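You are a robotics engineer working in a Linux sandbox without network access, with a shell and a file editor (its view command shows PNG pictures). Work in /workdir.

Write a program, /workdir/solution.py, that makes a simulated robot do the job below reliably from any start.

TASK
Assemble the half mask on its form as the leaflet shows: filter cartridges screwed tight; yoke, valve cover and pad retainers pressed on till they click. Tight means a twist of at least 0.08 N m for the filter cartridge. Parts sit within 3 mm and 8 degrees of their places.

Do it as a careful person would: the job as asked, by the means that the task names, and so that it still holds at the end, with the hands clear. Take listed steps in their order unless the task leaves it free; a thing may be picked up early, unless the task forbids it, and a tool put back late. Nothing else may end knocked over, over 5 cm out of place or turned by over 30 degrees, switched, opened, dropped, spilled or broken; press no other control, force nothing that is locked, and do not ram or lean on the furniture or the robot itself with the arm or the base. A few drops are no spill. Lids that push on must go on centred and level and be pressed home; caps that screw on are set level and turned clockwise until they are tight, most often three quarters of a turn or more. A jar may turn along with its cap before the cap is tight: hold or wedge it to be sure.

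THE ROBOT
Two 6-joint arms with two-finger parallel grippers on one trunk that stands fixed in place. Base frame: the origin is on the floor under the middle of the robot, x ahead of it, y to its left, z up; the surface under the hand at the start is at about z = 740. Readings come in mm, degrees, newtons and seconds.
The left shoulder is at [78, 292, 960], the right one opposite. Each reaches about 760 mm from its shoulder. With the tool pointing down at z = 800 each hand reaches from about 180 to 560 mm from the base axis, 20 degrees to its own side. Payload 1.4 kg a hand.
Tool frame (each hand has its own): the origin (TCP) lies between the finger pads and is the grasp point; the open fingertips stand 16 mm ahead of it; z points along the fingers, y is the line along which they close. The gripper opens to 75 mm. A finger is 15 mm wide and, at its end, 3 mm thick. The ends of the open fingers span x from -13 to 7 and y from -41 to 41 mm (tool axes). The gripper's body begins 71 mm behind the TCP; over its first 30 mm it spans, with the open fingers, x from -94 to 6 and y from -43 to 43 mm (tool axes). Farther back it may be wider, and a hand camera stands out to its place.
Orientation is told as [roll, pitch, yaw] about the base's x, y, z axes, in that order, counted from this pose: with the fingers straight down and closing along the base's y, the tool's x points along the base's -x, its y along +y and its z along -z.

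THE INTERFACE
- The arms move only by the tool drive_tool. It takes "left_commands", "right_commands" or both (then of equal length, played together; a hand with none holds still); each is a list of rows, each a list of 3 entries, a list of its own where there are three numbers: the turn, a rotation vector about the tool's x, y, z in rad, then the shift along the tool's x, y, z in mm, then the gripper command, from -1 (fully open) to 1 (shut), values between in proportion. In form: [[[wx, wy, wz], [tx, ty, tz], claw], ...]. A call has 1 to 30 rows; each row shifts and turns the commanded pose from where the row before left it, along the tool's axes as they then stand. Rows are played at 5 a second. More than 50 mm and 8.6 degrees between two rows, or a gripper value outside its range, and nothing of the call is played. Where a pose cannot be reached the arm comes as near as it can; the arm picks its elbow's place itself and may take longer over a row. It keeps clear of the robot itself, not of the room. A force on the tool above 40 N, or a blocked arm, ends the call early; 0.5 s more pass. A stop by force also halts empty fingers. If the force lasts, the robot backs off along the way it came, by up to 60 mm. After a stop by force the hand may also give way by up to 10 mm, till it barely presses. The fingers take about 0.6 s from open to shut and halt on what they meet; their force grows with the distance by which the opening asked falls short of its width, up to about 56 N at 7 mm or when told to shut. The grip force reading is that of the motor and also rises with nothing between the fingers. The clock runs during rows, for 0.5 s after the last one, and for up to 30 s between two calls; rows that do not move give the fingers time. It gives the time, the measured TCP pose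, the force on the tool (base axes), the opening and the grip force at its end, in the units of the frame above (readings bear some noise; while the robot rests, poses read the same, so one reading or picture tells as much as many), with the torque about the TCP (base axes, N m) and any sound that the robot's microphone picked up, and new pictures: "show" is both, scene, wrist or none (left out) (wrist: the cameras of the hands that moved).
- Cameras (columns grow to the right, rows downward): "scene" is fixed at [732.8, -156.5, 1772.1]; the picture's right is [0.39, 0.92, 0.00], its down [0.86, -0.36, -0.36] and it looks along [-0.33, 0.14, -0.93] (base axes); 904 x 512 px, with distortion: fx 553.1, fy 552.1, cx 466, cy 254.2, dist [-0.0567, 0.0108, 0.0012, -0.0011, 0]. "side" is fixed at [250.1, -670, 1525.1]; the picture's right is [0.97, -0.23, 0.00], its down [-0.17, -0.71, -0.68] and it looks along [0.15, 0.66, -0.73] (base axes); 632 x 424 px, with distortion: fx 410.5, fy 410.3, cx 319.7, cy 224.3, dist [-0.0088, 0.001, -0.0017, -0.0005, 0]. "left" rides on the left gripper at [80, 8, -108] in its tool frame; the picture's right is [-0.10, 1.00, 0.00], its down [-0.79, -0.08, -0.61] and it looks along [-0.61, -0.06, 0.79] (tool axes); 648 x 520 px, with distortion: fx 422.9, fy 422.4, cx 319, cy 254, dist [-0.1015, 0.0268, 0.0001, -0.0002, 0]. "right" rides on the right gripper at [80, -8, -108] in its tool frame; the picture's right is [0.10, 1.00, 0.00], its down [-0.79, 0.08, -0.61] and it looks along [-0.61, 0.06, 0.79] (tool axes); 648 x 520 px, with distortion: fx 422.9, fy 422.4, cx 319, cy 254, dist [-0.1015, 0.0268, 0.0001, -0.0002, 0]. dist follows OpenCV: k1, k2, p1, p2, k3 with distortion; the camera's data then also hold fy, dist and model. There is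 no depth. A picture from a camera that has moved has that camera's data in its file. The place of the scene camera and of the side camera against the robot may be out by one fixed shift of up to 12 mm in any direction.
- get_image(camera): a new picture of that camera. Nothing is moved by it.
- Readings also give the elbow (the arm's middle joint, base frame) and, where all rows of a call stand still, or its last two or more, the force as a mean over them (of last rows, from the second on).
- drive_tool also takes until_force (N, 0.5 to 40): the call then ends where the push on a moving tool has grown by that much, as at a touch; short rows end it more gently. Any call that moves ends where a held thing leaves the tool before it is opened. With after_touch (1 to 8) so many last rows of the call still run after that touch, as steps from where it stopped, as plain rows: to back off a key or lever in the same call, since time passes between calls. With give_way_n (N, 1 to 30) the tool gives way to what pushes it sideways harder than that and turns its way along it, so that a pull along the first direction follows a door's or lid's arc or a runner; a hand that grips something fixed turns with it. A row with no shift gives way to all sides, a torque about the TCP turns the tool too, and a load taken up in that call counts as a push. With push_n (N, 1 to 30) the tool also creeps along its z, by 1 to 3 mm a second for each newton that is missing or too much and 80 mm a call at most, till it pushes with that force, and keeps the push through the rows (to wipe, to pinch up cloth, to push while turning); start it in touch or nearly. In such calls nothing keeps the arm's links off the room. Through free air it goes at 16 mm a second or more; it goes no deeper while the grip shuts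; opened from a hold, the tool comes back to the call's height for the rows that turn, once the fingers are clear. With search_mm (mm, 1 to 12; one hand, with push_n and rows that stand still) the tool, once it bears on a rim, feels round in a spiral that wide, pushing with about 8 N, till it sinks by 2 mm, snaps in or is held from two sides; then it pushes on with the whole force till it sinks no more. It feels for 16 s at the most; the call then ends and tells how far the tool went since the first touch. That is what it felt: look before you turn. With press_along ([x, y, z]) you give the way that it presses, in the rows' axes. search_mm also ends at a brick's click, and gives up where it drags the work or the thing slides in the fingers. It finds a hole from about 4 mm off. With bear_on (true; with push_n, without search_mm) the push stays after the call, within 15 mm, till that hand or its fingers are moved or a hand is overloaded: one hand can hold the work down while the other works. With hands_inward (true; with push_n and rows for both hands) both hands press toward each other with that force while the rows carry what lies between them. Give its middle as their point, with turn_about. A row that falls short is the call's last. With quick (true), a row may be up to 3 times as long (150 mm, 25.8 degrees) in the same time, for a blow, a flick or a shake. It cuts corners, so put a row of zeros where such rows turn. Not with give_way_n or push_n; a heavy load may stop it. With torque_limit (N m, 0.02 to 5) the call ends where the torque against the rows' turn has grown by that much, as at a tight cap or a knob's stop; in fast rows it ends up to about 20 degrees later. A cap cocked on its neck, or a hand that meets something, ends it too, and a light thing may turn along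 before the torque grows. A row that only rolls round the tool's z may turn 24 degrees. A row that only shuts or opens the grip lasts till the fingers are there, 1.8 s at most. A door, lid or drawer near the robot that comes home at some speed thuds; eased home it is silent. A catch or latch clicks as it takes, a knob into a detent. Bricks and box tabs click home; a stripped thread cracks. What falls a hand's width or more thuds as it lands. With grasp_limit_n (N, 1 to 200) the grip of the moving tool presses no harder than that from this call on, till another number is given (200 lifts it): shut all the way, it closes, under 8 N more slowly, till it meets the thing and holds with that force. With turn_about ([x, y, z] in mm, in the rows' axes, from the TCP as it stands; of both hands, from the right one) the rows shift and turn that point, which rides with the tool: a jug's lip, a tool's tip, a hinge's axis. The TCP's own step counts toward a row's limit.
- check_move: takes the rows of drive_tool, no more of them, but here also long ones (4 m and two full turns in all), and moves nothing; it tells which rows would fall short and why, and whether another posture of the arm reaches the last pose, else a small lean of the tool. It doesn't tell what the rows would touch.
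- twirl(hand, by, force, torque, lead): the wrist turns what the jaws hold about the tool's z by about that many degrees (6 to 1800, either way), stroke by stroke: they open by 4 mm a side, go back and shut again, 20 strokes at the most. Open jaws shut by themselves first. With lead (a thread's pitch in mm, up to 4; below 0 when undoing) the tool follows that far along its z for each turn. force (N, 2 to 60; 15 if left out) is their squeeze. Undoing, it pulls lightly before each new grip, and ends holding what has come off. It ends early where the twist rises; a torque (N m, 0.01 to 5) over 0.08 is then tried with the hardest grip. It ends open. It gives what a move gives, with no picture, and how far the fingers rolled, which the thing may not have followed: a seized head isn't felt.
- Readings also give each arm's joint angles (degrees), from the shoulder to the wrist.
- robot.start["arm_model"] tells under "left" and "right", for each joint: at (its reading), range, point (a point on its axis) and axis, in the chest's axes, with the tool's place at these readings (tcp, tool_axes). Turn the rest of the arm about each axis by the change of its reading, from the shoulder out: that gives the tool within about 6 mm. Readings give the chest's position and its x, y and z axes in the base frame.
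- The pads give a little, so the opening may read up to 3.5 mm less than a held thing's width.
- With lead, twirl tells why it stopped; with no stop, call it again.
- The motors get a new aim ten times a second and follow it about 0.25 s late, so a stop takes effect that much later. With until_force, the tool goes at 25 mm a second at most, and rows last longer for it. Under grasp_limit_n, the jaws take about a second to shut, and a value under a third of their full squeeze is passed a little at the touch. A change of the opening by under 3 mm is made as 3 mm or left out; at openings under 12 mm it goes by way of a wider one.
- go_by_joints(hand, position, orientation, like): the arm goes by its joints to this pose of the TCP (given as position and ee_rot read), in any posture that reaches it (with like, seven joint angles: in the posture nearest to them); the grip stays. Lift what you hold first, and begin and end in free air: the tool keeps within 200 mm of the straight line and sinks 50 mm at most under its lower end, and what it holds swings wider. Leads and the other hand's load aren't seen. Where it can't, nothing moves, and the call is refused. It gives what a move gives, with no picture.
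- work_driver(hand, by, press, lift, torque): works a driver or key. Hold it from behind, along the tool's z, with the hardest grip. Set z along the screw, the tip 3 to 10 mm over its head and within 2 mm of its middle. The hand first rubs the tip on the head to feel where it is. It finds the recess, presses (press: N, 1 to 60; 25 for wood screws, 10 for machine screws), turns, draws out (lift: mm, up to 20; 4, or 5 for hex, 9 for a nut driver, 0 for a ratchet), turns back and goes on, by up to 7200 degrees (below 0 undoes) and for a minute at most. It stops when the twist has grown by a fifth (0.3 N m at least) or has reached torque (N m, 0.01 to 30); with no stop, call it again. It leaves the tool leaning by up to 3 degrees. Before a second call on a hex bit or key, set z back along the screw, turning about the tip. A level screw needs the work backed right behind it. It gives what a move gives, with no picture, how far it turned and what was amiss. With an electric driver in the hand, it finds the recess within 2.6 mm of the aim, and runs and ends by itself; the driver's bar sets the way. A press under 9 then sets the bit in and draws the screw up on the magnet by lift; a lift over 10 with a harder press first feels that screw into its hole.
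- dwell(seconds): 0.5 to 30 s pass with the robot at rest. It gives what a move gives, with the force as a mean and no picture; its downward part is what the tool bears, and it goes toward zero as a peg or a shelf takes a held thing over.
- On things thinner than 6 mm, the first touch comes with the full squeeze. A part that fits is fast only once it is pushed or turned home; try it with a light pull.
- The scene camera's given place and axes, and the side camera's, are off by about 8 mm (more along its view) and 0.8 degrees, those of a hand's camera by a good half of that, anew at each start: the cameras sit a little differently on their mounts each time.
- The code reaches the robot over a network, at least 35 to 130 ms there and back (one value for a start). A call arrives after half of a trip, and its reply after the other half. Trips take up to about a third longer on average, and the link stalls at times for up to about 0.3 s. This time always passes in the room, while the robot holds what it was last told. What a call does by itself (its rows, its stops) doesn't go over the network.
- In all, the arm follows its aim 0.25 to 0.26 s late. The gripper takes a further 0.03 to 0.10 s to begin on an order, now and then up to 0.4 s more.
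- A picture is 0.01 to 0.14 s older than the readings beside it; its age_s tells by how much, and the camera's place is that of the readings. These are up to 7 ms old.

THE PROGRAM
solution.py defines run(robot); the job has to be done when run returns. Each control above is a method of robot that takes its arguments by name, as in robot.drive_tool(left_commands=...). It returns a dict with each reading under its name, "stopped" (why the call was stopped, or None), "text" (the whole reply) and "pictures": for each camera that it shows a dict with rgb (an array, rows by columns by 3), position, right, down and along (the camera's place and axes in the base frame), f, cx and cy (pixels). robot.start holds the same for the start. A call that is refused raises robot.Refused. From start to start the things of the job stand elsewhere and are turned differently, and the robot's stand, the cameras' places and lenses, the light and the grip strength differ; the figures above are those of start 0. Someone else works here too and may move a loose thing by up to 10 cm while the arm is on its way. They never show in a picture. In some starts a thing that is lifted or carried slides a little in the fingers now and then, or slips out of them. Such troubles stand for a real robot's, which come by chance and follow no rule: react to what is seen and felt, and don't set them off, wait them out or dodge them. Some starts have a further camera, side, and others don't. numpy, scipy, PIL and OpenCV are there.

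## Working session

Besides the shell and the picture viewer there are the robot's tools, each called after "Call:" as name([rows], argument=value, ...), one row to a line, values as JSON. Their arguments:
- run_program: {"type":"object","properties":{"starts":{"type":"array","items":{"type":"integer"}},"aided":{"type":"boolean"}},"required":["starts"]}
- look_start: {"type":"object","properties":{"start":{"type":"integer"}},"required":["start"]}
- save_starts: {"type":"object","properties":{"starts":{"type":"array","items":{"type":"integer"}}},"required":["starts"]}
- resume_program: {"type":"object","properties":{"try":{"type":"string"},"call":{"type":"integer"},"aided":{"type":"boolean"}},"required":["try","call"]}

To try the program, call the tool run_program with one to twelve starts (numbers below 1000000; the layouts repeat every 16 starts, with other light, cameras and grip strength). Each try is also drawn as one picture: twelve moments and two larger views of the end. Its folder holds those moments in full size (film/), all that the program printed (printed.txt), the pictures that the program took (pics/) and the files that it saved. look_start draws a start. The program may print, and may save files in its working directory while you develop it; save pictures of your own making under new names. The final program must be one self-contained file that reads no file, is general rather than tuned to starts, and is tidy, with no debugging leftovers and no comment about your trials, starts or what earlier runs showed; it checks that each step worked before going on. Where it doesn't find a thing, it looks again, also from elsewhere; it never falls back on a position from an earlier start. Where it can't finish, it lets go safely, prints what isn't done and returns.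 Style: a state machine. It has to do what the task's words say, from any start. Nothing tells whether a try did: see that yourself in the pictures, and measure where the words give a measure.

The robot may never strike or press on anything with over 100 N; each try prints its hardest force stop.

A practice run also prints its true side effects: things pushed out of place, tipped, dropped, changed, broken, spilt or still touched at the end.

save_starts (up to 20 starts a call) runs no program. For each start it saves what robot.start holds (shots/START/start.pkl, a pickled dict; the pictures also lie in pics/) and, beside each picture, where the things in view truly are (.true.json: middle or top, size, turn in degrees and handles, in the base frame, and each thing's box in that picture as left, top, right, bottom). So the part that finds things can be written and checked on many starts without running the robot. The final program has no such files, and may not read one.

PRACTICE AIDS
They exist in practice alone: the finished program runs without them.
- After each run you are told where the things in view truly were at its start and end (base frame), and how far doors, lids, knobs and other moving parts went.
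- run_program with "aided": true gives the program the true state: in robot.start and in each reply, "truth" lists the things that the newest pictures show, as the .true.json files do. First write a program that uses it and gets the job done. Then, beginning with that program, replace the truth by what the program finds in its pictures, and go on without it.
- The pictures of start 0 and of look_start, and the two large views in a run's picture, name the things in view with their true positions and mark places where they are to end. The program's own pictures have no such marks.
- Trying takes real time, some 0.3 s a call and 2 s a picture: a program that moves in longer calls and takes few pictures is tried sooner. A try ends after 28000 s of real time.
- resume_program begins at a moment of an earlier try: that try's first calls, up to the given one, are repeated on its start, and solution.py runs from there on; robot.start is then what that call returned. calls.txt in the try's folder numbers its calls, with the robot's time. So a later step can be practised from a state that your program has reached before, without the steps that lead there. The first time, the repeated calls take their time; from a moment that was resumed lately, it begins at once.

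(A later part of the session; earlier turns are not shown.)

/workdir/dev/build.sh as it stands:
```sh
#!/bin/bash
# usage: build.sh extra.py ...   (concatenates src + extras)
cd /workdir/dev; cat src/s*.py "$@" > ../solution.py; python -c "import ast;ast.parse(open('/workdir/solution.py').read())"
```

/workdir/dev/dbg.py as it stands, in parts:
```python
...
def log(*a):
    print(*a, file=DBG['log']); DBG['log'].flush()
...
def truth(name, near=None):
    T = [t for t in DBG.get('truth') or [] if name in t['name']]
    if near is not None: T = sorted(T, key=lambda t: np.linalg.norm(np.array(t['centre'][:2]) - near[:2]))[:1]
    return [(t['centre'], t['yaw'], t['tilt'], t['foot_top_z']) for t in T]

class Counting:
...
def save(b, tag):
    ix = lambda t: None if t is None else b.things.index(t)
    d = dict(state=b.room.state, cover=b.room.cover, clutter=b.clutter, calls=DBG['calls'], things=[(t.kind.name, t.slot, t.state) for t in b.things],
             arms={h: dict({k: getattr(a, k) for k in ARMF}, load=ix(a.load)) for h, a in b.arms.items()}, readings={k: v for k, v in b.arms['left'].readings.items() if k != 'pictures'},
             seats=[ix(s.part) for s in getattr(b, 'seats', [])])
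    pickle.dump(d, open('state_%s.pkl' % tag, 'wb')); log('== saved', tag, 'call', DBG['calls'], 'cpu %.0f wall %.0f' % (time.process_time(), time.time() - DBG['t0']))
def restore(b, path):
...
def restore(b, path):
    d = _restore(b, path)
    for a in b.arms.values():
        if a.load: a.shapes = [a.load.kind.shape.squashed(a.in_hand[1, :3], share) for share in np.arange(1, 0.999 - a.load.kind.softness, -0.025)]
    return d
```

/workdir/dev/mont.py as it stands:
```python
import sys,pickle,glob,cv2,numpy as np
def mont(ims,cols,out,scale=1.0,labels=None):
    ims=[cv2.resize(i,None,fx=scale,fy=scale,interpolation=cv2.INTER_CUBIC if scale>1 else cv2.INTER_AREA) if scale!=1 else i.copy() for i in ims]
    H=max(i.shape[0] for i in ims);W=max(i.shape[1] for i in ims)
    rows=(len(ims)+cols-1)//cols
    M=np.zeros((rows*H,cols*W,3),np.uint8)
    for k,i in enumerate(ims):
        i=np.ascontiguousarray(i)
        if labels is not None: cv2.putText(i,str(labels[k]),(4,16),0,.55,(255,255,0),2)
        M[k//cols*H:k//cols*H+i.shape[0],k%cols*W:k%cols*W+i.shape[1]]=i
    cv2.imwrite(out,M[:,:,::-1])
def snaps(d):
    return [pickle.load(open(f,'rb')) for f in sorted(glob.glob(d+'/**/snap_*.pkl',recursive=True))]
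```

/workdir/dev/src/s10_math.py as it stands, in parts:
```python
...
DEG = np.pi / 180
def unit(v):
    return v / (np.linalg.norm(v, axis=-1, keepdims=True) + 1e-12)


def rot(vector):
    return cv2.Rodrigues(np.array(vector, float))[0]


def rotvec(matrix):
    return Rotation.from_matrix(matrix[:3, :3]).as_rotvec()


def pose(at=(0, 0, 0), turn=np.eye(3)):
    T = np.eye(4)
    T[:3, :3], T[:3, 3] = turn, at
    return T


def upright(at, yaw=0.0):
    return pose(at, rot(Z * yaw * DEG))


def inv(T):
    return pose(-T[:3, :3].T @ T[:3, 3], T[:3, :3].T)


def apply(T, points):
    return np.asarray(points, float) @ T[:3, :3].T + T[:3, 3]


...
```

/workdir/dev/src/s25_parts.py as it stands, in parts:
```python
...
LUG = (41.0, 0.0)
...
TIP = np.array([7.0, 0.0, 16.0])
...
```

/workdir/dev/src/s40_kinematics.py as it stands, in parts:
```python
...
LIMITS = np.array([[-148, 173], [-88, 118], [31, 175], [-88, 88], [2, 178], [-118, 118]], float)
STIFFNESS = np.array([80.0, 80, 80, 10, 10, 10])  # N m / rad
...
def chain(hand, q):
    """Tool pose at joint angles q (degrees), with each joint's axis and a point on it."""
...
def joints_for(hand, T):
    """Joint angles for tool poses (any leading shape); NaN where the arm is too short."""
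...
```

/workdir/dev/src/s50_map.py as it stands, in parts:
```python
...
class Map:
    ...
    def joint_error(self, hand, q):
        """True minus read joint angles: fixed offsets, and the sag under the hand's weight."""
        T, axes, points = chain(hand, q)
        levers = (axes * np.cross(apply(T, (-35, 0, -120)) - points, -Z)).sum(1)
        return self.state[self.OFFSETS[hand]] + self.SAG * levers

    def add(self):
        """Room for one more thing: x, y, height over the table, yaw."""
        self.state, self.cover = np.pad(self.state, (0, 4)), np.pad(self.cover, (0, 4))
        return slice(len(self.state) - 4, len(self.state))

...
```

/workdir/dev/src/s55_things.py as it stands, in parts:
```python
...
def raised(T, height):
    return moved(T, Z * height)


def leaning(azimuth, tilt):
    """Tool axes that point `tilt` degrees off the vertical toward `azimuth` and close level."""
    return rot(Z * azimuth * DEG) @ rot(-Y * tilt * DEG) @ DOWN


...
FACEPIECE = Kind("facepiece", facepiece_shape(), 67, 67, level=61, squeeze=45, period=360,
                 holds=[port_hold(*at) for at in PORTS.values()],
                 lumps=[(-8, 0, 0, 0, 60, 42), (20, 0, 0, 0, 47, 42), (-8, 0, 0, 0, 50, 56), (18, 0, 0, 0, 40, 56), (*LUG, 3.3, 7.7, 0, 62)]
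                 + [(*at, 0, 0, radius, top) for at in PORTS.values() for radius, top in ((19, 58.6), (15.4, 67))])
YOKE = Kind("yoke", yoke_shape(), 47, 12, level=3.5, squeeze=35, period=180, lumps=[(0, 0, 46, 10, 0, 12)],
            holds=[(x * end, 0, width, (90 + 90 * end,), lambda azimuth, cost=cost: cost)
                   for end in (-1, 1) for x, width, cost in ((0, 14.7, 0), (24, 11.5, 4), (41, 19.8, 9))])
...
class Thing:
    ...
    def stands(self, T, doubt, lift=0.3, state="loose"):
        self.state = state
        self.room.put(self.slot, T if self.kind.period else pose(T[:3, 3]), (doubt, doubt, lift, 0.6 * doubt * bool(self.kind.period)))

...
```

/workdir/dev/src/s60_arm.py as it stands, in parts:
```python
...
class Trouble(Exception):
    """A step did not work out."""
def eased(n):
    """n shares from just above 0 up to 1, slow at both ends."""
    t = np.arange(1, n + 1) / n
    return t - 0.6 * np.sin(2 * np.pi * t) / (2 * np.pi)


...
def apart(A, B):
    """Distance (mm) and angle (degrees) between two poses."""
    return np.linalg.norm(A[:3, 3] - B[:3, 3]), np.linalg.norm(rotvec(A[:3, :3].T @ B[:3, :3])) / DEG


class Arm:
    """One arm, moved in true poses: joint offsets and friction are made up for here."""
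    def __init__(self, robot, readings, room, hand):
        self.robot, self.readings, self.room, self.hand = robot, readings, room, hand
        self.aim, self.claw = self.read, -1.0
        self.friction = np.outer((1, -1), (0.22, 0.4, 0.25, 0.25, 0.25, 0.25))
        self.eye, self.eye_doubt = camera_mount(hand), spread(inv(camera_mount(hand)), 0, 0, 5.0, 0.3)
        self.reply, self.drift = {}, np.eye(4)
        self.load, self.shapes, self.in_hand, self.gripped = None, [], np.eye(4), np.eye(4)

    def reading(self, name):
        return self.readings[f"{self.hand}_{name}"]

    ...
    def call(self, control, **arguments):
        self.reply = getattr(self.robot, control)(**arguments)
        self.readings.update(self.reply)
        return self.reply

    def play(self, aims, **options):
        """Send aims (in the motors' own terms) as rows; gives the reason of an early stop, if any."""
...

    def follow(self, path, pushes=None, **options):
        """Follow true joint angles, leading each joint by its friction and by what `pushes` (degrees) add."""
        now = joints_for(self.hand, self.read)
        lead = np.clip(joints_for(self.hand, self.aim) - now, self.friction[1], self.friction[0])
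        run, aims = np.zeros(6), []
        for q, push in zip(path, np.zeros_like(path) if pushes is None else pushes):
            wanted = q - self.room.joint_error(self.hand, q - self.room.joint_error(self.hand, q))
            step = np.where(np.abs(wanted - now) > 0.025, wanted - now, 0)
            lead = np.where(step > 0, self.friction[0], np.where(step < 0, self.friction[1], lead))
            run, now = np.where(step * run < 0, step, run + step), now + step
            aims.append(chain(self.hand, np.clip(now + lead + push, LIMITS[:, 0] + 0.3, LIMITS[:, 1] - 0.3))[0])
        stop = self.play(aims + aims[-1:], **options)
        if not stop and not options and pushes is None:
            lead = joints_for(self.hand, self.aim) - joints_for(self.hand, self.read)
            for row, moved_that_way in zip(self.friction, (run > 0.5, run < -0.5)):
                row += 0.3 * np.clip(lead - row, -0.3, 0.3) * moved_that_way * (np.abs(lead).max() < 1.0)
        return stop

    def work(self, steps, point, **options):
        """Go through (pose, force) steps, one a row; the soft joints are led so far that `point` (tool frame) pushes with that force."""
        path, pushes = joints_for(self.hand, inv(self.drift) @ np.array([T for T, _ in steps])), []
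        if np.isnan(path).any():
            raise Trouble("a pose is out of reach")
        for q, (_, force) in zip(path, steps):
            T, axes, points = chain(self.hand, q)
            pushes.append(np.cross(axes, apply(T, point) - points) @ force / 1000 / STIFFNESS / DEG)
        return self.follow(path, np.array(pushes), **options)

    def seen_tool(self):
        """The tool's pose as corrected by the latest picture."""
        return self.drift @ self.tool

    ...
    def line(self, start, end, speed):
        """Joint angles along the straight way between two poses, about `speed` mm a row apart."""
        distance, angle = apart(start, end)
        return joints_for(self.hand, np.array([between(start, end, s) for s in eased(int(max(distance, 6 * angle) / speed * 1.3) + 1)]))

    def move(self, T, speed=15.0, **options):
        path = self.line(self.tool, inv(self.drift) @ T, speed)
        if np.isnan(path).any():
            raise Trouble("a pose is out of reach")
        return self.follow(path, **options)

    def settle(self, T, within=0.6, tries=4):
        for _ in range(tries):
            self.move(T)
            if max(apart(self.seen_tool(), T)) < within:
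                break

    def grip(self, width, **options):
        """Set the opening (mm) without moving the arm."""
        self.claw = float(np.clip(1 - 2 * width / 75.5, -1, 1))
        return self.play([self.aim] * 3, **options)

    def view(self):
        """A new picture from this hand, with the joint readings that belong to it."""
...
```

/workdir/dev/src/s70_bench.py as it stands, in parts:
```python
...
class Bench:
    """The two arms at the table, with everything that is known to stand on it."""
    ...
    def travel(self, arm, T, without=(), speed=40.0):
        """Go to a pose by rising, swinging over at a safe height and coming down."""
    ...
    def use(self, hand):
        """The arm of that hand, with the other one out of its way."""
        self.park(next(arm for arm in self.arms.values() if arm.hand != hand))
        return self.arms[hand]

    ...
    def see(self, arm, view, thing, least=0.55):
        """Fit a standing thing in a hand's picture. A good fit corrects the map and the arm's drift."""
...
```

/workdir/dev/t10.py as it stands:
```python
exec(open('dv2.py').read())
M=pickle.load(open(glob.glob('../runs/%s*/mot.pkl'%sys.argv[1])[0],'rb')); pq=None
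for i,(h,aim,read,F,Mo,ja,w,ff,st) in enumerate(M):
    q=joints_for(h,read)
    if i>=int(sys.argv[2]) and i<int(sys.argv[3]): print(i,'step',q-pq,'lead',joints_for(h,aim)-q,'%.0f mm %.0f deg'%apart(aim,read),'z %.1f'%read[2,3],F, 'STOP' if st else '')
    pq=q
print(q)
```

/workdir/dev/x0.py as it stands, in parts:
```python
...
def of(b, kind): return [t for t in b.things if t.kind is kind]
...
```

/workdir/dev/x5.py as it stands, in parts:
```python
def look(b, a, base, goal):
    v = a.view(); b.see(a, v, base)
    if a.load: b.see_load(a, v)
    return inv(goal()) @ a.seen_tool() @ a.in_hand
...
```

```bash
cd /workdir/dev; python t10.py 016 2 30 | cut -c1-150; cat mot1.py | head -40
```

```text
2 step [ 0.2   5.2   2.61 -7.61 -0.03  0.07] lead [ 0.3   0.56 -0.27  0.16  0.32  0.49] 5 mm 1 deg z 782.2 [-0.5, 0.1, 1.1] 
3 step [-0.04  0.11  0.08  0.01 -0.05  0.04] lead [ 0.33  0.52 -0.31  0.51  0.38  0.44] 5 mm 1 deg z 780.7 [-0.3, 1.0, 0.7] 
4 step [-0.   -0.02  0.04 -0.02 -0.   -0.  ] lead [ 0.33  0.54 -0.35  0.53  0.38  0.44] 5 mm 1 deg z 780.7 [-0.1, -0.4, 0.4] 
5 step [ 0.    0.01  0.   -0.02  0.    0.  ] lead [ 0.33  0.53 -0.36  0.55  0.38  0.44] 5 mm 1 deg z 780.6 [-0.5, 0.6, 0.8] 
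6 step [ 0.46  2.42  0.01 -2.44  0.19  0.3 ] lead [ 0.09  0.41 -0.05 -0.02  0.22  0.26] 4 mm 0 deg z 762.3 [1.3, 1.5, 1.0] 
7 step [ 0.01 -0.02  0.23 -0.2  -0.05 -0.08] lead [ 0.1   0.42 -0.27  0.45  0.27  0.34] 3 mm 1 deg z 761.6 [0.6, 0.2, 1.4] 
8 step [-0.01  0.5  -0.62  0.92  0.01  0.04] lead [ 0.11 -0.06  0.4  -0.46  0.27  0.3 ] 1 mm 0 deg z 758.9 [-3.3, -0.1, 1.7] 
9 step [-0.05 -0.26  0.61 -0.95  0.03 -0.01] lead [ 0.16 -0.62 -0.27  0.27  0.23  0.31] 7 mm 1 deg z 759.5 [2.6, 1.0, -1.0] 
10 step [0. 0. 0. 0. 0. 0.] lead [ 0.14 -0.6  -0.18  0.27  0.27  0.33] 6 mm 1 deg z 759.5 [3.4, 0.4, -1.1] 
11 step [0. 0. 0. 0. 0. 0.] lead [ 0.14 -0.6  -0.18  0.27  0.27  0.33] 6 mm 1 deg z 759.5 [3.3, 1.1, -1.1] 
12 step [0. 0. 0. 0. 0. 0.] lead [ 0.14 -0.6  -0.18  0.27  0.27  0.33] 6 mm 1 deg z 759.5 [2.4, 0.9, -2.5] 
13 step [ 0.   -0.01 -0.    0.01  0.    0.  ] lead [ 0.14 -0.59 -0.17  0.25  0.27  0.33] 6 mm 1 deg z 759.6 [3.7, -0.5, -1.2] 
14 step [ 0.08 -0.19 -0.06  0.24  0.25  0.24] lead [ 0.06 -0.39 -0.11  0.01  0.03  0.09] 5 mm 0 deg z 761.3 [1.4, 0.3, 0.8] 
15 step [-0.02 -2.68 -0.87  3.55 -0.01 -0.02] lead [ 0.08 -0.53 -0.34  0.34  0.04  0.11] 7 mm 1 deg z 784.9 [0.4, -0.3, -3.3] 
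16 step [ 38.5   -3.05 -12.14  15.69   0.05   0.66] lead [ 0.21  1.03 -1.7   0.93  0.28  0.26] 3 mm 0 deg z 858.0 [-3.0, 2.2, 0.4] 
17 step [ 0.15  1.21  0.43 -1.35  0.24  0.03] lead [ 0.16  0.69 -0.84  0.27  0.2   0.17] 3 mm 0 deg z 846.3 [-2.3, 1.9, -0.1] 
18 step [ 0.13  1.09 -0.74  0.25 -0.1   0.1 ] lead [ 0.01  0.53 -0.39  0.05 -0.22  0.07] 3 mm 0 deg z 840.0 [-2.8, 2.4, -0.2] 
19 step [-0.17  0.16  1.09 -1.84 -0.43 -0.3 ] lead [-0.06  0.53  0.02 -0.2  -0.    0.09] 5 mm 0 deg z 834.9 [0.4, 1.1, 1.7] 
20 step [-0.28 -1.85  3.81 -3.57  0.07  0.33] lead [-0.    0.32 -0.76  0.86  0.29  0.09] 1 mm 1 deg z 835.6 [2.4, -1.5, -0.6] 
21 step [ -0.73  -8.03  16.52 -18.09  -2.31  -0.14] lead [-0.13 -0.38 -0.26  0.16 -0.17  0.32] 5 mm 1 deg z 845.5 [0.3, -1.1, -0.5] 
22 step [  0.72   8.3  -18.16  20.18   1.92  -0.57] lead [ 0.1   0.96 -1.43  1.27  0.47 -0.06] 3 mm 1 deg z 839.3 [-2.2, 2.5, 0.0] 
23 step [ 0.25  1.03 -0.98  0.53  0.17  0.02] lead [ 0.07  0.76 -0.52  0.21  0.32  0.22] 5 mm 1 deg z 834.5 [-9.9, 7.7, 1.3] 
24 step [ 0.09 -0.48  1.   -1.13  0.16  0.19] lead [ 0.01  0.11 -0.38  0.56  0.16  0.04] 1 mm 0 deg z 834.9 [-6.9, 4.1, -0.3] 
25 step [ 0.07 -0.41 -1.51  2.5   0.38  0.21] lead [-0.26 -0.61 -0.55  0.29  0.02  0.05] 9 mm 1 deg z 843.6 [9.9, -6.3, -2.0] 
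26 step [-0.11  0.94 -0.99  0.46 -0.18 -0.2 ] lead [-0.12  0.29 -0.39  0.29 -0.22 -0.14] 1 mm 0 deg z 839.9 [-10.4, 7.2, -0.1] 
27 step [-0.11  0.11  1.15 -1.65 -0.17  0.26] lead [-0.17  0.7  -0.32  0.31 -0.37 -0.01] 5 mm 1 deg z 834.7 [0.7, -0.1, 1.9] 
28 step [-0.29 -1.13  2.27 -2.1  -0.68 -0.47] lead [-0.08  0.34 -0.97  1.18  0.12  0.11] 1 mm 1 deg z 835.4 [1.0, -0.6, -0.1] 
29 step [ 0.06  0.14 -2.47  3.03  0.03 -0.07] lead [ 0.14  0.47 -1.03  0.79  0.39 -0.17] 1 mm 0 deg z 843.7 [-3.4, 1.7, -0.1] 
[35.32 46.02 68.64 32.99 89.07 -4.63]

CAM_T = {'left': np.array([80, 8, -108.]), 'right': np.array([80, -8, -108.])}
SH = {'left': np.array([60, 300.]), 'right': np.array([60, -300.])}
def tool_R(yaw, tilt, spin=0):
    return Rot.from_euler('zyz', [spin, -tilt, yaw], degrees=True).as_matrix() @ R0
def bearing(h, p): return np.degrees(np.arctan2(p[1] - SH[h][1], p[0] - SH[h][0]))

class Bot:
    def __init__(s, robot):
        s.r = robot; s.last = robot.start; s.n = 0
        s.kin = {h: Kin(robot.start['arm_model'][h], np.array(robot.start['chest position'])) for h in ('left', 'right')}
        s.cmd = {h: s.pose(h) for h in ('left', 'right')}
        s.claw = {'left': -1.0, 'right': -1.0}
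        s.verbose = True
    def pose(s, h):
        return np.array(s.last[h + '_position'], float), rpy2R(s.last[h + '_ee_rot'])
    def q(s, h): return np.array(s.last[h + '_joint angles'], float)[[0, 1, 3, 4, 5, 6]]
    def ok(s, h, p, R, m=2):
        q = s.kin[h].ik(np.array(p, float), R)
        return s.kin[h].margin(q) > m and q[2] > 18
    def rows(s, h, path):
        out = []
        for p, R in path:
            p0, Ra = s.cmd[h]
            out.append([list(map(float, R2rv(Ra.T @ R))), list(map(float, Ra.T @ (p - p0))), float(s.claw[h])])
            s.cmd[h] = (p, R)
        return out
    def line(s, h, p, R, step=45, turn=8):
        p0, Ra = s.cmd[h]; p = np.array(p, float)
        w = R2rv(Ra.T @ R)
        n = int(max(1, np.ceil(np.linalg.norm(p - p0) / step), np.ceil(np.degrees(np.linalg.norm(w)) / turn)))
        return [(p0 + (p - p0) * i / n, Ra @ rv2R(w * i / n)) for i in range(1, n + 1)]
    def jline(s, h, p, R, step=45, turn=8):
        k = s.kin[h]; qa = k.ik(*s.cmd[h], s.q(h)); qb = k.ik(np.array(p, float), R)
        n = 1
        while True:
            P = [k.fk(qa + (qb - qa) * i / n) for i in range(n + 1)]
            if all(np.linalg.norm(a[0] - b[0]) < step and np.degrees(np.linalg.norm(R2rv(a[1].T @ b[1]))) < turn for a, b in zip(P, P[1:])): break
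            n += 1
        return P[1:-1] + [(np.array(p, float), R)]
```

```bash
cd /workdir/dev; cat > t11.py <<'E'
exec(open('dv2.py').read())
M=pickle.load(open(glob.glob('../runs/%s*/mot.pkl'%sys.argv[1])[0],'rb')); pq=None
for i,(h,aim,read,F,Mo,ja,w,ff,st) in enumerate(M):
    q=joints_for(h,read); T,ax,pt=chain(h,q); J=np.c_[np.cross(ax,T[:3,3]-pt)/1000,ax].T  # twist = J dq
    lead=joints_for(h,aim)-q
    G=-(np.linalg.inv(J).T*STIFFNESS*DEG)[:3]     # F = G lead
    B=np.linalg.inv(J)[:,:3]/1000/DEG                  # lead = B delta(mm)
    d=np.linalg.solve(G@B,np.array(F)-G@lead)
    if i>=int(sys.argv[2]) and i<int(sys.argv[3]): print(i,'step',(q-pq)[:4],'lead',lead[:4],'true',(lead+B@d)[:4],'delta',d,'M',np.array(Mo))
    pq=q
E
python t11.py 018 1 33; python t11.py 016 2 20
```

```text
1 step [ 0.   -0.05  0.12 -0.07] lead [ 0.04  0.45 -0.37  0.06] true [-0.28 -0.05 -0.03  0.34] delta [0.49 3.24 2.73] M [-0.01  0.02  0.04]
2 step [0. 0. 0. 0.] lead [ 0.04  0.45 -0.37  0.06] true [ 0.32  0.03 -0.03  0.03] delta [-1.87 -2.11  2.15] M [ 0.04 -0.01  0.05]
3 step [0. 0. 0. 0.] lead [ 0.04  0.45 -0.37  0.06] true [ 0.08  0.16 -0.02 -0.02] delta [-0.67 -0.12  0.99] M [ 0.02 -0.02  0.03]
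4 step [ 0.01  0.02 -0.04  0.02] lead [ 0.03  0.43 -0.33  0.04] true [-0.15  0.03 -0.03  0.21] delta [0.05 1.88 2.09] M [-0.01 -0.01  0.04]
5 step [ 0.    0.    0.02 -0.02] lead [ 0.03  0.43 -0.35  0.07] true [-0.19 -0.21 -0.08  0.51] delta [-0.19  2.42  4.25] M [-0.01 -0.02  0.04]
6 step [0. 0. 0. 0.] lead [ 0.03  0.43 -0.36  0.07] true [ 0.05  0.18  0.03 -0.07] delta [-0.53  0.    0.49] M [0.02 0.02 0.02]
7 step [0. 0. 0. 0.] lead [ 0.03  0.43 -0.36  0.07] true [-0.02  0.03 -0.04  0.16] delta [-0.44  0.8   1.94] M [0.02 0.   0.01]
8 step [0. 0. 0. 0.] lead [ 0.03  0.43 -0.36  0.07] true [-0.2   0.28  0.07 -0.13] delta [ 0.68  2.1  -0.7 ] M [ 0.04 -0.01  0.06]
9 step [ 0.   -0.05  0.11 -0.07] lead [ 0.02  0.47 -0.48  0.14] true [-0.05  0.1   0.02  0.05] delta [-0.31  1.    1.  ] M [0.05 0.02 0.04]
10 step [ 0.04  0.58 -0.74  0.6 ] lead [-0.02 -0.1   0.27 -0.46] true [-0.09 -0.46  0.15  0.04] delta [-0.28  0.94  3.56] M [ 0.04  0.07 -0.02]
11 step [ 0.02  0.18 -1.26  0.56] lead [-0.04 -0.28  1.53 -1.03] true [ 0.18  0.26  0.11 -0.24] delta [-0.07 -2.35  1.56] M [0.03 0.02 0.03]
12 step [-0.08  0.08  0.22 -0.07] lead [ 0.04 -0.37  1.31 -0.95] true [-0.11  0.1   0.1  -0.16] delta [1.35 0.93 1.22] M [0.04 0.03 0.04]
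13 step [ 0.03  0.31  0.39 -0.2 ] lead [ 0.02 -0.68  0.92 -0.76] true [-0.17 -0.19  0.02 -0.27] delta [ 1.56  1.23 -0.27] M [0.07 0.02 0.02]
14 step [-0.07  0.05 -1.43  0.68] lead [ 0.08 -0.73  2.35 -1.44] true [ 0.06  0.24  0.11 -0.16] delta [ 1.53 -0.56  1.45] M [ 0.06  0.01 -0.03]
15 step [-0.05  0.03  1.39 -0.47] lead [ 0.13 -0.76  0.96 -0.97] true [-0.35 -0.45 -0.08 -0.05] delta [2.48 3.94 1.81] M [0.06 0.02 0.08]
16 step [ 0.01 -0.18 -0.02 -0.22] lead [ 0.12 -0.58  0.98 -0.74] true [-0.06 -0.03 -0.04 -0.2 ] delta [ 1.64  1.15 -0.29] M [ 0.05 -0.01  0.04]
17 step [ 0.05 -0.26  0.84 -0.3 ] lead [ 0.07 -0.32  0.14 -0.44] true [-0.05 -0.07  0.06 -0.57] delta [ 0.87  0.79 -1.83] M [0.05 0.   0.03]
18 step [-0.05  0.02 -0.3   0.35] lead [ 0.12 -0.34  0.44 -0.79] true [-0.03 -0.33 -0.07 -0.25] delta [0.64 1.28 2.07] M [ 0.02 -0.02  0.07]
19 step [-0.08 -0.07  0.71 -0.6 ] lead [ 0.2  -0.27 -0.27 -0.19] true [-0.02 -0.35 -0.08 -0.22] delta [ 0.75  1.95 -0.23] M [0.04 0.   0.06]
20 step [ 0.06  0.02 -0.27  0.2 ] lead [ 0.14 -0.29 -0.01 -0.39] true [-0.22  0.12  0.01 -0.68] delta [ 2.13  2.79 -3.67] M [0.04 0.01 0.02]
21 step [-0.05 -0.35  0.46 -0.24] lead [ 0.19  0.06 -0.47 -0.15] true [-0.08 -0.1   0.01 -0.37] delta [ 0.83  2.51 -0.78] M [ 0.04 -0.01  0.05]
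22 step [ 0.03  0.08 -0.77  0.42] lead [ 0.16 -0.03  0.31 -0.58] true [-0.07  0.    0.02 -0.23] delta [0.99 1.99 0.96] M [ 0.03 -0.02  0.06]
23 step [-0.11 -0.08 -0.2   0.48] lead [ 0.27  0.06  0.51 -1.06] true [-0.12  0.14 -0.04 -0.45] delta [1.69 3.28 1.59] M [ 0.03 -0.02  0.02]
24 step [ 0.19 -0.08  0.44 -0.35] lead [ 0.08  0.14  0.07 -0.71] true [-0.15 -0.85  0.07  0.38] delta [-0.69  2.88  8.51] M [0.05 0.09 0.01]
25 step [-0.02 -0.09  0.26 -0.26] lead [ 0.1   0.24 -0.19 -0.45] true [ 0.22 -0.35  0.19 -0.29] delta [-1.48 -0.54  3.43] M [0.05 0.09 0.02]
26 step [ 0.01  0.25 -0.11  0.3 ] lead [ 0.09 -0.02 -0.09 -0.76] true [ 0.14 -0.27 -0.23 -0.39] delta [-0.62 -0.26  2.79] M [0.03 0.   0.01]
27 step [ 0.08 -0.14 -0.03 -0.28] lead [ 0.01  0.12 -0.06 -0.48] true [ 0.16  0.07  0.09 -0.63] delta [-0.69 -1.24 -0.16] M [0.05 0.02 0.02]
28 step [ 0.04  0.16 -1.1   0.47] lead [-0.02 -0.04  1.05 -0.94] true [-0.09  0.05  0.05 -0.01] delta [0.37 0.56 3.66] M [ 0.01  0.01 -0.03]
29 step [ 0.02 -0.    0.25  0.  ] lead [-0.04 -0.03  0.79 -0.95] true [-0.01  0.16  0.04 -0.41] delta [ 0.15 -0.49  1.61] M [0.06 0.02 0.  ]
30 step [ 0.02 -0.02 -1.09  1.46] lead [-0.07  0.12 -1.12  0.46] true [ 0.22  0.   -0.34 -0.32] delta [-1.33 -2.47 -2.35] M [ 0.   -0.06 -0.01]
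31 step [ 0.03  0.27  0.31 -1.27] lead [-0.1  -0.14 -1.43  1.73] true [-0.1  -0.2   0.28  0.07] delta [ 0.04  0.02 -7.06] M [ 0.05  0.08 -0.04]
32 step [-0.07 -0.11 -0.87  1.63] lead [-0.03 -0.04 -0.56  0.1 ] true [ 0.13 -0.23 -0.21 -0.12] delta [-0.97 -1.27  0.17] M [ 0.01 -0.01 -0.06]
2 step [ 0.2   5.2   2.61 -7.61] lead [ 0.3   0.56 -0.27  0.16] true [ 0.01  0.35  0.13 -0.02] delta [-1.16  2.37 -0.01] M [ 0.    0.01 -0.05]
3 step [-0.04  0.11  0.08  0.01] lead [ 0.33  0.52 -0.31  0.51] true [0.29 0.26 0.13 0.33] delta [-1.14  0.27  0.2 ] M [ 0.   -0.01 -0.02]
4 step [-0.   -0.02  0.04 -0.02] lead [ 0.33  0.54 -0.35  0.53] true [-0.15  0.18  0.11  0.44] delta [-1.55  4.02  0.9 ] M [-0.03 -0.03  0.02]
5 step [ 0.    0.01  0.   -0.02] lead [ 0.33  0.53 -0.36  0.55] true [0.17 0.3  0.13 0.3 ] delta [-1.28  1.3  -0.15] M [ 0.    0.01 -0.01]
6 step [ 0.46  2.42  0.01 -2.44] lead [ 0.09  0.41 -0.05 -0.02] true [ 0.41  0.26  0.26 -0.18] delta [-0.56 -2.8   0.  ] M [ 0.01  0.   -0.04]
7 step [ 0.01 -0.02  0.23 -0.2 ] lead [ 0.1   0.42 -0.27  0.45] true [ 0.01  0.41  0.26 -0.08] delta [-1.23  0.66 -1.99] M [-0.01  0.05 -0.06]
8 step [-0.01  0.5  -0.62  0.92] lead [ 0.11 -0.06  0.4  -0.46] true [ 0.    0.52 -0.1  -0.55] delta [ 1.31  0.99 -2.54] M [ 0.03 -0.03 -0.08]
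9 step [-0.05 -0.26  0.61 -0.95] lead [ 0.16 -0.62 -0.27  0.27] true [ 0.23 -0.39  0.05 -0.27] delta [-0.56 -0.67 -2.89] M [ 0.03 -0.01  0.  ]
10 step [0. 0. 0. 0.] lead [ 0.14 -0.6  -0.18  0.27] true [ 0.02 -0.43  0.12 -0.19] delta [-0.64  1.01 -2.38] M [ 0.01  0.01 -0.02]
11 step [0. 0. 0. 0.] lead [ 0.14 -0.6  -0.18  0.27] true [ 0.24 -0.43  0.11 -0.19] delta [-0.49 -0.88 -2.37] M [ 0.   -0.01  0.  ]
12 step [0. 0. 0. 0.] lead [ 0.14 -0.6  -0.18  0.27] true [ 0.2  -0.77 -0.12  0.38] delta [-0.17 -0.51  1.11] M [-0.03  0.04 -0.03]
13 step [ 0.   -0.01 -0.    0.01] lead [ 0.14 -0.59 -0.17  0.25] true [-0.27 -0.46  0.12 -0.16] delta [-0.84  3.47 -2.08] M [ 0.   -0.01 -0.03]
14 step [ 0.08 -0.19 -0.06  0.24] lead [ 0.06 -0.39 -0.11  0.01] true [ 0.06  0.12  0.16 -0.77] delta [-0.33  0.03 -4.93] M [ 0.    0.   -0.04]
15 step [-0.02 -2.68 -0.87  3.55] lead [ 0.08 -0.53 -0.34  0.34] true [-0.1  -0.93 -0.4   0.82] delta [-0.36  1.54  3.32] M [ 0.01 -0.08 -0.01]
16 step [ 38.5   -3.05 -12.14  15.69] lead [ 0.21  1.03 -1.7   0.93] true [ 0.02  0.45 -0.07 -0.11] delta [-1.21  2.93 -2.53] M [-0.02  0.02  0.  ]
17 step [ 0.15  1.21  0.43 -1.35] lead [ 0.16  0.69 -0.84  0.27] true [ 0.07  0.22 -0.13  0.04] delta [-0.9   1.57  0.63] M [-0.05  0.04  0.02]
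18 step [ 0.13  1.09 -0.74  0.25] lead [ 0.01  0.53 -0.39  0.05] true [ 0.12  0.24 -0.17  0.11] delta [-1.2  -0.36  1.32] M [0.   0.   0.01]
19 step [-0.17  0.16  1.09 -1.84] lead [-0.06  0.53  0.02 -0.2 ] true [ 0.35  0.52  0.23 -0.41] delta [-2.28 -2.85 -0.8 ] M [ 0.04 -0.07  0.01]
```

```bash
cd /workdir/dev; cat > x6.py <<'E'
def run(robot):
    robot = Counting(robot)
    b = Bench(robot); restore(b, '/workdir/runs/017_start0/state_over.pkl'); a = b.arms['left']
    a.move(raised(a.seen_tool(), 15)); A = a.aim
    def radial():
        q = joints_for('left', a.read); T, ax, pt = chain('left', q); J = np.c_[np.cross(ax, T[:3, 3] - pt) / 1000, ax].T
        lead = joints_for('left', a.aim) - q; G = -(np.linalg.inv(J).T * STIFFNESS * DEG)[:3]; B = np.linalg.inv(J)[:, :3] / 1000 / DEG
        d = np.linalg.solve(G @ B, np.array(a.reading('force')) - G @ lead)
        return d @ unit(pt[3] - pt[1])
    for name, rows in (('0', [A]), ('2x.3', [raised(A, .3), A]), ('2x1', [raised(A, 1), A]), ('2x3', [raised(A, 3), A]), ('2x10', [raised(A, 10), A]), ('2x30', [raised(A, 30), A]),
                       ('20x.3', [raised(A, .3 * min(k, 20 - k)) for k in range(1, 21)]), ('20x1', [raised(A, min(k, 20 - k)) for k in range(1, 21)]), ('rot2', [A @ pose(turn=rot(Z * .035)), A])):
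        r = [radial()]
        for k in range(14): a.play(rows + [A]); r.append(radial())
        log(name, 'sd of change %.2f' % np.sqrt(np.mean(np.diff(r) ** 2)), np.array(r))
E
./build.sh dbg.py x0.py x6.py
```

```text
(no output)
```

Call:
resume_program(try="017_start0", call=70)

```text
start 0: the program ran to its end; ended at 349 s after 127 calls; force stops 0; side effects: hm yoke is still touched; picture: runs/019_start0/film.png
truly, at the start (base frame, mm): mask facepiece middle [589.0, 153.0, 773.0], turned -89.0 degrees; inlet valve middle [447.0, 154.0, 748.0], turned 134.0 degrees; inlet valve middle [475.0, 327.0, 748.0], turned -105.0 degrees; outlet valve middle [601.0, 334.0, 748.0], turned -16.0 degrees; dust pad middle [479.0, -238.0, 745.0], turned -161.0 degrees; dust pad middle [655.0, -242.0, 745.0], turned -25.0 degrees; valve cover middle [478.0, 404.0, 752.0], turned -105.0 degrees; strap yoke middle [436.0, 254.0, 746.0], turned 157.0 degrees; filter cartridge middle [302.0, 35.0, 758.0], turned 129.0 degrees; pad retainer middle [370.0, -371.0, 747.0], turned -13.0 degrees; filter cartridge middle [318.0, -79.0, 758.0], turned 15.0 degrees; pad retainer middle [554.0, -184.0, 747.0], turned 179.0 degrees
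truly, at the end (base frame, mm): mask facepiece middle [554.0, -20.0, 783.0], turned -90.0 degrees; inlet valve middle [447.0, 154.0, 748.0], turned 134.0 degrees; inlet valve middle [475.0, 327.0, 748.0], turned -105.0 degrees; outlet valve middle [601.0, 334.0, 748.0], turned -16.0 degrees; dust pad middle [479.0, -238.0, 745.0], turned -161.0 degrees; dust pad middle [655.0, -242.0, 745.0], turned -25.0 degrees; valve cover middle [478.0, 404.0, 752.0], turned -105.0 degrees; strap yoke middle [592.0, -21.0, 851.0], turned 89.0 degrees; filter cartridge middle [302.0, 35.0, 758.0], turned 129.0 degrees; pad retainer middle [370.0, -371.0, 747.0], turned -13.0 degrees; filter cartridge middle [318.0, -79.0, 758.0], turned 15.0 degrees; pad retainer middle [554.0, -184.0, 747.0], turned 179.0 degrees; leaflet middle [795.0, 97.0, 873.0], turned -88.0 degrees; yellow wedge middle [493.0, -609.0, 753.0], turned 180.0 degrees; red wedge middle [590.0, -609.0, 753.0], turned 0.0 degrees; red wedge middle [475.0, -722.0, 753.0], turned -3.0 degrees
```

```bash
cd /workdir/runs/019_start0; cut -c1-170 log.txt
```

```text
0 sd of change 0.14 [ 0.11  0.36  0.32  0.3   0.26 -0.05 -0.08  0.08  0.29  0.13  0.18  0.18  0.04 -0.   -0.04]
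2x.3 sd of change 0.39 [-0.04  0.57  1.03  0.71  1.29  0.99  0.67  1.01  0.83  1.07  0.85  0.79  1.5   1.09  0.88]
2x1 sd of change 0.34 [0.88 0.87 0.57 0.52 0.46 0.41 0.47 0.66 1.53 1.42 0.71 0.71 0.98 0.97 0.64]
2x3 sd of change 0.48 [0.64 1.08 1.59 0.87 1.5  0.84 1.32 0.83 1.38 0.86 1.17 0.79 0.86 0.39 0.39]
2x10 sd of change 0.70 [ 0.39 -0.42  0.46  1.34  0.42  0.18  0.25  0.05  0.32  0.36  2.11  1.88  1.73  1.07  1.33]
2x30 sd of change 1.63 [ 1.33 -0.34 -0.7  -1.13 -0.74 -0.6   0.84 -0.96  0.09 -2.55 -2.66 -0.95 -1.62 -1.93  2.19]
20x.3 sd of change 0.58 [ 2.19  0.42  0.19 -0.07 -0.29  0.21  0.36  0.25  0.86  0.74  0.55  0.94  0.7   0.37 -0.16]
20x1 sd of change 0.45 [-0.16  0.27  0.6   0.19  0.03  0.68  0.81  0.6  -0.11  0.35  0.68  1.29  0.75  1.    0.41]
rot2 sd of change 0.86 [ 0.41 -0.1   0.25  0.51 -0.56 -0.69  0.27  0.2  -1.25 -0.43  0.14  1.03 -0.67 -1.05 -0.15]
```

```bash
cd /workdir/dev
python - <<'E'
s=open('src/s60_arm.py').read()
old=s[s.index("    def follow(self"):s.index("    def work(self")]
new='''    def follow(self, path, pushes=None, relax=True, **options):
        """Follow true joint angles. Each joint is led by its friction while it turns, and by what `pushes` (degrees) add."""
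        now, slack_lead = joints_for(self.hand, self.read), self.friction.mean(0)
        lead, aims = slack_lead, []
        for q, push in zip(path, np.zeros_like(path) if pushes is None else pushes):
            wanted = q - self.room.joint_error(self.hand, q - self.room.joint_error(self.hand, q))
            step = np.where(np.abs(wanted - now) > 0.02, wanted - now, 0)
            lead, now = np.where(step > 0, self.friction[0], np.where(step < 0, self.friction[1], lead)), now + step
            aims.append(now + lead + push)
        aims += [aims[-1]] * 2 + [now + slack_lead] * relax
        return self.play([chain(self.hand, np.clip(q, LIMITS[:, 0] + 0.3, LIMITS[:, 1] - 0.3))[0] for q in aims], **options)

'''
s=s.replace(old,new)
s=s.replace("return self.follow(path, np.array(pushes), **options)","return self.follow(path, np.array(pushes), relax=False, **options)")
old=s[s.index("    def settle(self"):s.index("    def grip(self")]
new='''    def creep(self, T, point, speed=1.5, **options):
        """A slow move that gets `point` (tool frame) right and leaves joints at rest where their share is tiny."""
        path, q = self.line(self.tool, inv(self.drift) @ T, speed), self.q
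        if np.isnan(path).any():
            raise Trouble("a pose is out of reach")
        end, axes, points = chain(self.hand, path[-1])
        levers, spared = np.cross(axes, apply(end, point) - points) * DEG, np.zeros(6)
        spared[4:] = (q - path[-1])[4:] * (np.abs(q - path[-1])[4:] < 0.7)
        spared[:3] = -np.linalg.solve(levers[:3].T, spared[4:] @ levers[4:])
        if abs(path[-1, 0] + spared[0] - q[0]) * np.linalg.norm(levers[0]) < 0.4:
            spared[0] = q[0] - path[-1, 0]
        return self.follow(path + spared * eased(len(path))[:, None], **options)

    def settle(self, T, within=0.6, tries=4):
        for _ in range(tries):
            self.creep(T, TIP, speed=max(1.5, apart(self.seen_tool(), T)[0] / 8))
            if np.linalg.norm(apply(self.seen_tool(), TIP) - apply(T, TIP)) < within:
                break

'''
s=s.replace(old,new)
s=s.replace("(0.22, 0.4, 0.25, 0.25, 0.25, 0.25))","(0.17, 0.33, 0.17, 0.2, 0.2, 0.2))")
open('src/s60_arm.py','w').write(s)
E
cat > x7.py <<'E'
exec(open('/workdir/dev/x5.py').read().split('def run')[0])
def run(robot):
    robot = Counting(robot)
    b = Bench(robot); restore(b, '/workdir/runs/017_start0/state_over.pkl'); a = b.arms['left']; a.friction = b.arms['right'].friction = Arm(robot, a.readings, b.room, 'left').friction
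    face, yoke = of(b, FACEPIECE)[0], of(b, YOKE)[0]
    goal = lambda: face.place @ upright((*LUG, 53), 90)
    lean = -16
    def at(h, off=np.array([-.3, -.4, 0])): return raised(goal(), h) @ pose(off, rot(X * lean * DEG)) @ inv(a.in_hand)
    def rel(E): return np.r_[E[:3, 3], rotvec(E) / DEG]
    look(b, a, face, goal)
    for k in range(12):
        for n in range(5):
            a.creep(at(15), a.in_hand[:3, 3]); E0 = look(b, a, face, goal); log('  hover', rel(E0)[:3])
            if np.hypot(*(E0[:2, 3] - (-.3, -.4))) < .7: break
        a.creep(at(1), a.in_hand[:3, 3], relax=False); E1 = look(b, a, face, goal)
        log('TRIAL', rel(E0), rel(E1), truth('yoke'))
        if k > 6 and E1[2, 3] < 6.5: break
    a.grip(24); a.load = None; yoke.stands(goal(), 1, 2, 'mounted'); a.move(raised(a.seen_tool(), 25), speed=4); v = a.view(); b.see(a, v, face); b.see(a, v, yoke); log(truth('yoke'), inv(face.place) @ yoke.place)
    save(b, 'set')
    a = b.use('right'); a.grip(0, grasp_limit_n=20)
    for at_, az, tilt in (((400, -470, 0), -20, 8), ((560, -330, 0), 0, 22), ((560, -400, 0), -10, 40)):
        R = leaning(az, tilt); T = pose(np.array(at_) + Z * b.room.table - R @ TIP, R)
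        b.travel(a, raised(T, 20))
        a.call('go_by_joints', hand='right', position=a.read[:3, 3].tolist(), orientation=a.reading('ee_rot')); a.aim = a.read
        a.move(raised(T, -3), speed=3); T = a.seen_tool(); f0 = 0
        for f in (6, 10, 14, 18, 22, 26, 30, 34):
            stop = a.work([(T, -Z * g) for g in np.linspace(f0, f, 5)[1:]], TIP); f0 = f
            log('PRESS', f, a.read[:3, 3], a.reading('force'), joints_for('right', a.aim) - joints_for('right', a.read), '%.0f mm %.0f deg' % apart(a.aim, a.read))
            if stop: break
        else: a.work([(T, -Z * g) for g in np.linspace(f0, 0, 10)[1:]], TIP)
        a.move(raised(T, 30))
E
./build.sh dbg.py x0.py x7.py
```

```text
(no output)
```

Call:
resume_program(try="017_start0", call=70, aided=true)

```text
start 0: the program ran to its end; ended at 279 s after 96 calls; force stops 0; side effects: none; picture: runs/020_start0/film.png
truly, at the start (base frame, mm): mask facepiece middle [589.0, 153.0, 773.0], turned -89.0 degrees; inlet valve middle [447.0, 154.0, 748.0], turned 134.0 degrees; inlet valve middle [475.0, 327.0, 748.0], turned -105.0 degrees; outlet valve middle [601.0, 334.0, 748.0], turned -16.0 degrees; dust pad middle [479.0, -238.0, 745.0], turned -161.0 degrees; dust pad middle [655.0, -242.0, 745.0], turned -25.0 degrees; valve cover middle [478.0, 404.0, 752.0], turned -105.0 degrees; strap yoke middle [436.0, 254.0, 746.0], turned 157.0 degrees; filter cartridge middle [302.0, 35.0, 758.0], turned 129.0 degrees; pad retainer middle [370.0, -371.0, 747.0], turned -13.0 degrees; filter cartridge middle [318.0, -79.0, 758.0], turned 15.0 degrees; pad retainer middle [554.0, -184.0, 747.0], turned 179.0 degrees
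truly, at the end (base frame, mm): mask facepiece middle [554.0, -20.0, 783.0], turned -90.0 degrees; inlet valve middle [447.0, 154.0, 748.0], turned 134.0 degrees; inlet valve middle [475.0, 327.0, 748.0], turned -105.0 degrees; outlet valve middle [601.0, 334.0, 748.0], turned -16.0 degrees; dust pad middle [479.0, -238.0, 745.0], turned -161.0 degrees; dust pad middle [655.0, -242.0, 745.0], turned -25.0 degrees; valve cover middle [478.0, 404.0, 752.0], turned -105.0 degrees; strap yoke middle [595.0, -20.0, 809.0], turned 90.0 degrees; filter cartridge middle [302.0, 35.0, 758.0], turned 129.0 degrees; pad retainer middle [370.0, -371.0, 747.0], turned -13.0 degrees; filter cartridge middle [318.0, -79.0, 758.0], turned 15.0 degrees; pad retainer middle [554.0, -184.0, 747.0], turned 179.0 degrees; red wedge middle [590.0, -609.0, 753.0], turned 0.0 degrees; yellow wedge middle [493.0, -609.0, 753.0], turned 180.0 degrees; teal wedge middle [723.0, -609.0, 753.0], turned 180.0 degrees; purple wedge middle [608.0, -722.0, 753.0], turned 177.0 degrees
```

```bash
cd /workdir/runs/020_start0; grep -vE "^  v0|reply" log.txt | cut -c1-190
```

```text
  hover [0.7  2.5  8.81]
  hover [ 1.    1.96 11.58]
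  hover [-0.17  0.03 16.34]
TRIAL [ -0.17   0.03  16.34 -16.05   0.05  -0.09] [ -0.67  -0.69   4.97 -16.15   0.19   0.23] [([594.0, -20.0, 813.0], 90.0, 17, [804.0, 822.0])]
  hover [-0.54 -0.01  9.44]
TRIAL [ -0.54  -0.01   9.44 -15.6   -0.    -0.03] [ -0.96  -1.09   9.34 -16.68   0.54   0.04] [([594.0, -21.0, 818.0], 90.0, 17, [809.0, 827.0])]
  hover [-0.35  0.23 13.14]
TRIAL [ -0.35   0.23  13.14 -15.56   0.05   0.01] [ -0.75  -0.83   8.85 -16.4    0.43   0.13] [([594.0, -21.0, 817.0], 90.0, 17, [808.0, 826.0])]
  hover [ 0.2   0.13 15.48]
  hover [-0.17  0.9  15.95]
  hover [ 0.    0.2  15.48]
TRIAL [  0.     0.2   15.48 -15.86   0.09   0.09] [ -0.86  -0.86   4.94 -16.12   0.39   0.1 ] [([593.0, -20.0, 813.0], 90.0, 17, [804.0, 822.0])]
  hover [ 0.09  0.92 13.18]
  hover [0.74 1.6  9.6 ]
  hover [-0.9   0.82 12.2 ]
  hover [-0.98 -0.46 15.06]
TRIAL [ -0.98  -0.46  15.06 -15.86   0.26   0.04] [ -0.81  -0.96   4.83 -15.86   0.46   0.08] [([593.0, -20.0, 813.0], 90.0, 16, [804.0, 822.0])]
  hover [0.68 1.35 8.78]
  hover [ 1.6   1.62 10.63]
  hover [-0.32  0.6  14.99]
  hover [ 0.08 -0.32 14.93]
TRIAL [  0.08  -0.32  14.93 -15.84   0.41   0.  ] [ -0.53  -0.85   4.67 -16.03   0.67   0.09] [([593.0, -20.0, 813.0], 90.0, 17, [804.0, 822.0])]
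  hover [ 0.23  1.47 11.42]
  hover [-0.23 -1.03 15.51]
TRIAL [ -0.23  -1.03  15.51 -16.12   0.68   0.15] [ -0.84  -0.89   4.59 -15.88   0.75   0.06] [([593.0, -20.0, 813.0], 90.0, 17, [804.0, 822.0])]
  hover [0.61 1.81 8.61]
  hover [-0.24  0.17 15.07]
TRIAL [ -0.24   0.17  15.07 -15.92   0.14  -0.12] [ -0.93  -0.71   4.58 -16.25   0.32   0.04] [([594.0, -20.0, 813.0], 90.0, 17, [804.0, 822.0])]
[([595.0, -20.0, 809.0], 90.0, 0, [803.0, 815.0])] [[ 0.   -1.    0.   41.03]
 [ 1.    0.    0.    0.11]
 [ 0.    0.    1.   53.21]
 [ 0.    0.    0.    1.  ]]
== saved set call 130 cpu 16 wall 113
PRESS 6 [ 412.3 -468.8  756.8] [1.2, 0.1, 6.6] [-0.13  1.42  0.76 -0.19 -0.08 -0.04] 15 mm 2 deg
PRESS 10 [ 411.8 -469.7  756.4] [-0.4, 1.2, 8.7] [-0.16  2.    1.23 -0.38 -0.17 -0.29] 22 mm 3 deg
PRESS 14 [ 411.8 -469.   755.8] [0.5, -1.0, 12.0] [-0.1   3.01  1.98 -0.53 -0.19 -0.19] 34 mm 4 deg
PRESS 18 [ 411.2 -469.9  755. ] [-0.6, 0.1, 15.8] [-0.06  3.88  2.25 -0.87 -0.18 -0.  ] 42 mm 5 deg
PRESS 22 [ 411.5 -468.7  754.5] [1.5, -0.2, 19.4] [ 0.06  4.89  3.01 -1.03 -0.16 -0.11] 54 mm 7 deg
PRESS 26 [ 411.1 -469.7  753.9] [-1.4, 1.4, 22.8] [-0.01  5.74  3.4  -1.48 -0.31 -0.13] 61 mm 8 deg
PRESS 30 [ 409.4 -467.3  752. ] [0.6, 0.7, 28.0] [ 0.01  6.67  3.89 -1.67 -0.26  0.06] 71 mm 9 deg
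PRESS 34 [ 408.  -468.8  750.7] [-0.5, 1.1, 28.5] [-0.03  7.33  4.4  -2.33 -0.45 -0.23] 77 mm 9 deg
PRESS 6 [ 567.1 -323.6  758.7] [-2.0, 0.8, 6.2] [0.11 1.75 1.55 1.27 0.25 0.11] 31 mm 5 deg
PRESS 10 [ 566.6 -322.1  757.8] [1.7, -0.5, 8.1] [0.07 2.89 2.05 2.64 0.3  0.12] 50 mm 8 deg
PRESS 14 [ 565.8 -323.4  756.8] [-1.3, 0.0, 11.2] [-0.06  3.92  3.03  3.43  0.55 -0.07] 68 mm 10 deg
PRESS 18 [ 564.2 -320.9  755.8] [0.3, -0.1, 13.8] [-0.03  5.9   2.56  5.62  0.41  0.03] 88 mm 14 deg
PRESS 22 [ 563.  -323.4  753.7] [1.5, 0.7, 20.7] [-0.06  7.48  3.51  6.47  0.55 -0.15] 111 mm 17 deg
PRESS 26 [ 561.3 -321.8  751.8] [0.8, 0.0, 23.0] [0.11 7.95 4.38 7.22 0.56 0.12] 123 mm 20 deg
PRESS 30 [ 560.2 -321.8  749.7] [-2.2, 0.9, 24.9] [-0.2   9.15  5.01  8.04  0.68 -0.24] 140 mm 22 deg
PRESS 34 [ 558.4 -322.   745.4] [1.2, -0.2, 28.8] [-0.19 10.    5.8   9.16  0.65 -0.21] 155 mm 25 deg
PRESS 6 [ 562.4 -390.2  759.1] [1.6, -1.1, 6.2] [-0.12  1.78  1.18  4.25  0.06  0.09] 43 mm 7 deg
PRESS 10 [ 561.5 -392.6  758.4] [0.4, 0.8, 8.0] [0.04 2.75 2.1  6.53 0.18 0.1 ] 68 mm 11 deg
PRESS 14 [ 559.6 -390.7  756.3] [2.7, 0.6, 10.2] [0.18 4.15 2.71 9.99 0.46 0.08] 98 mm 17 deg
  t=277 STOPPED stopped in row 6 (right hand): the arm was blocked (hand on something outside); the commanded pose is now the measured one
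PRESS 18 [ 570.2 -392.7  765.7] [0.0, -0.3, -1.0] [0. 0. 0. 0. 0. 0.] 0 mm 0 deg
```

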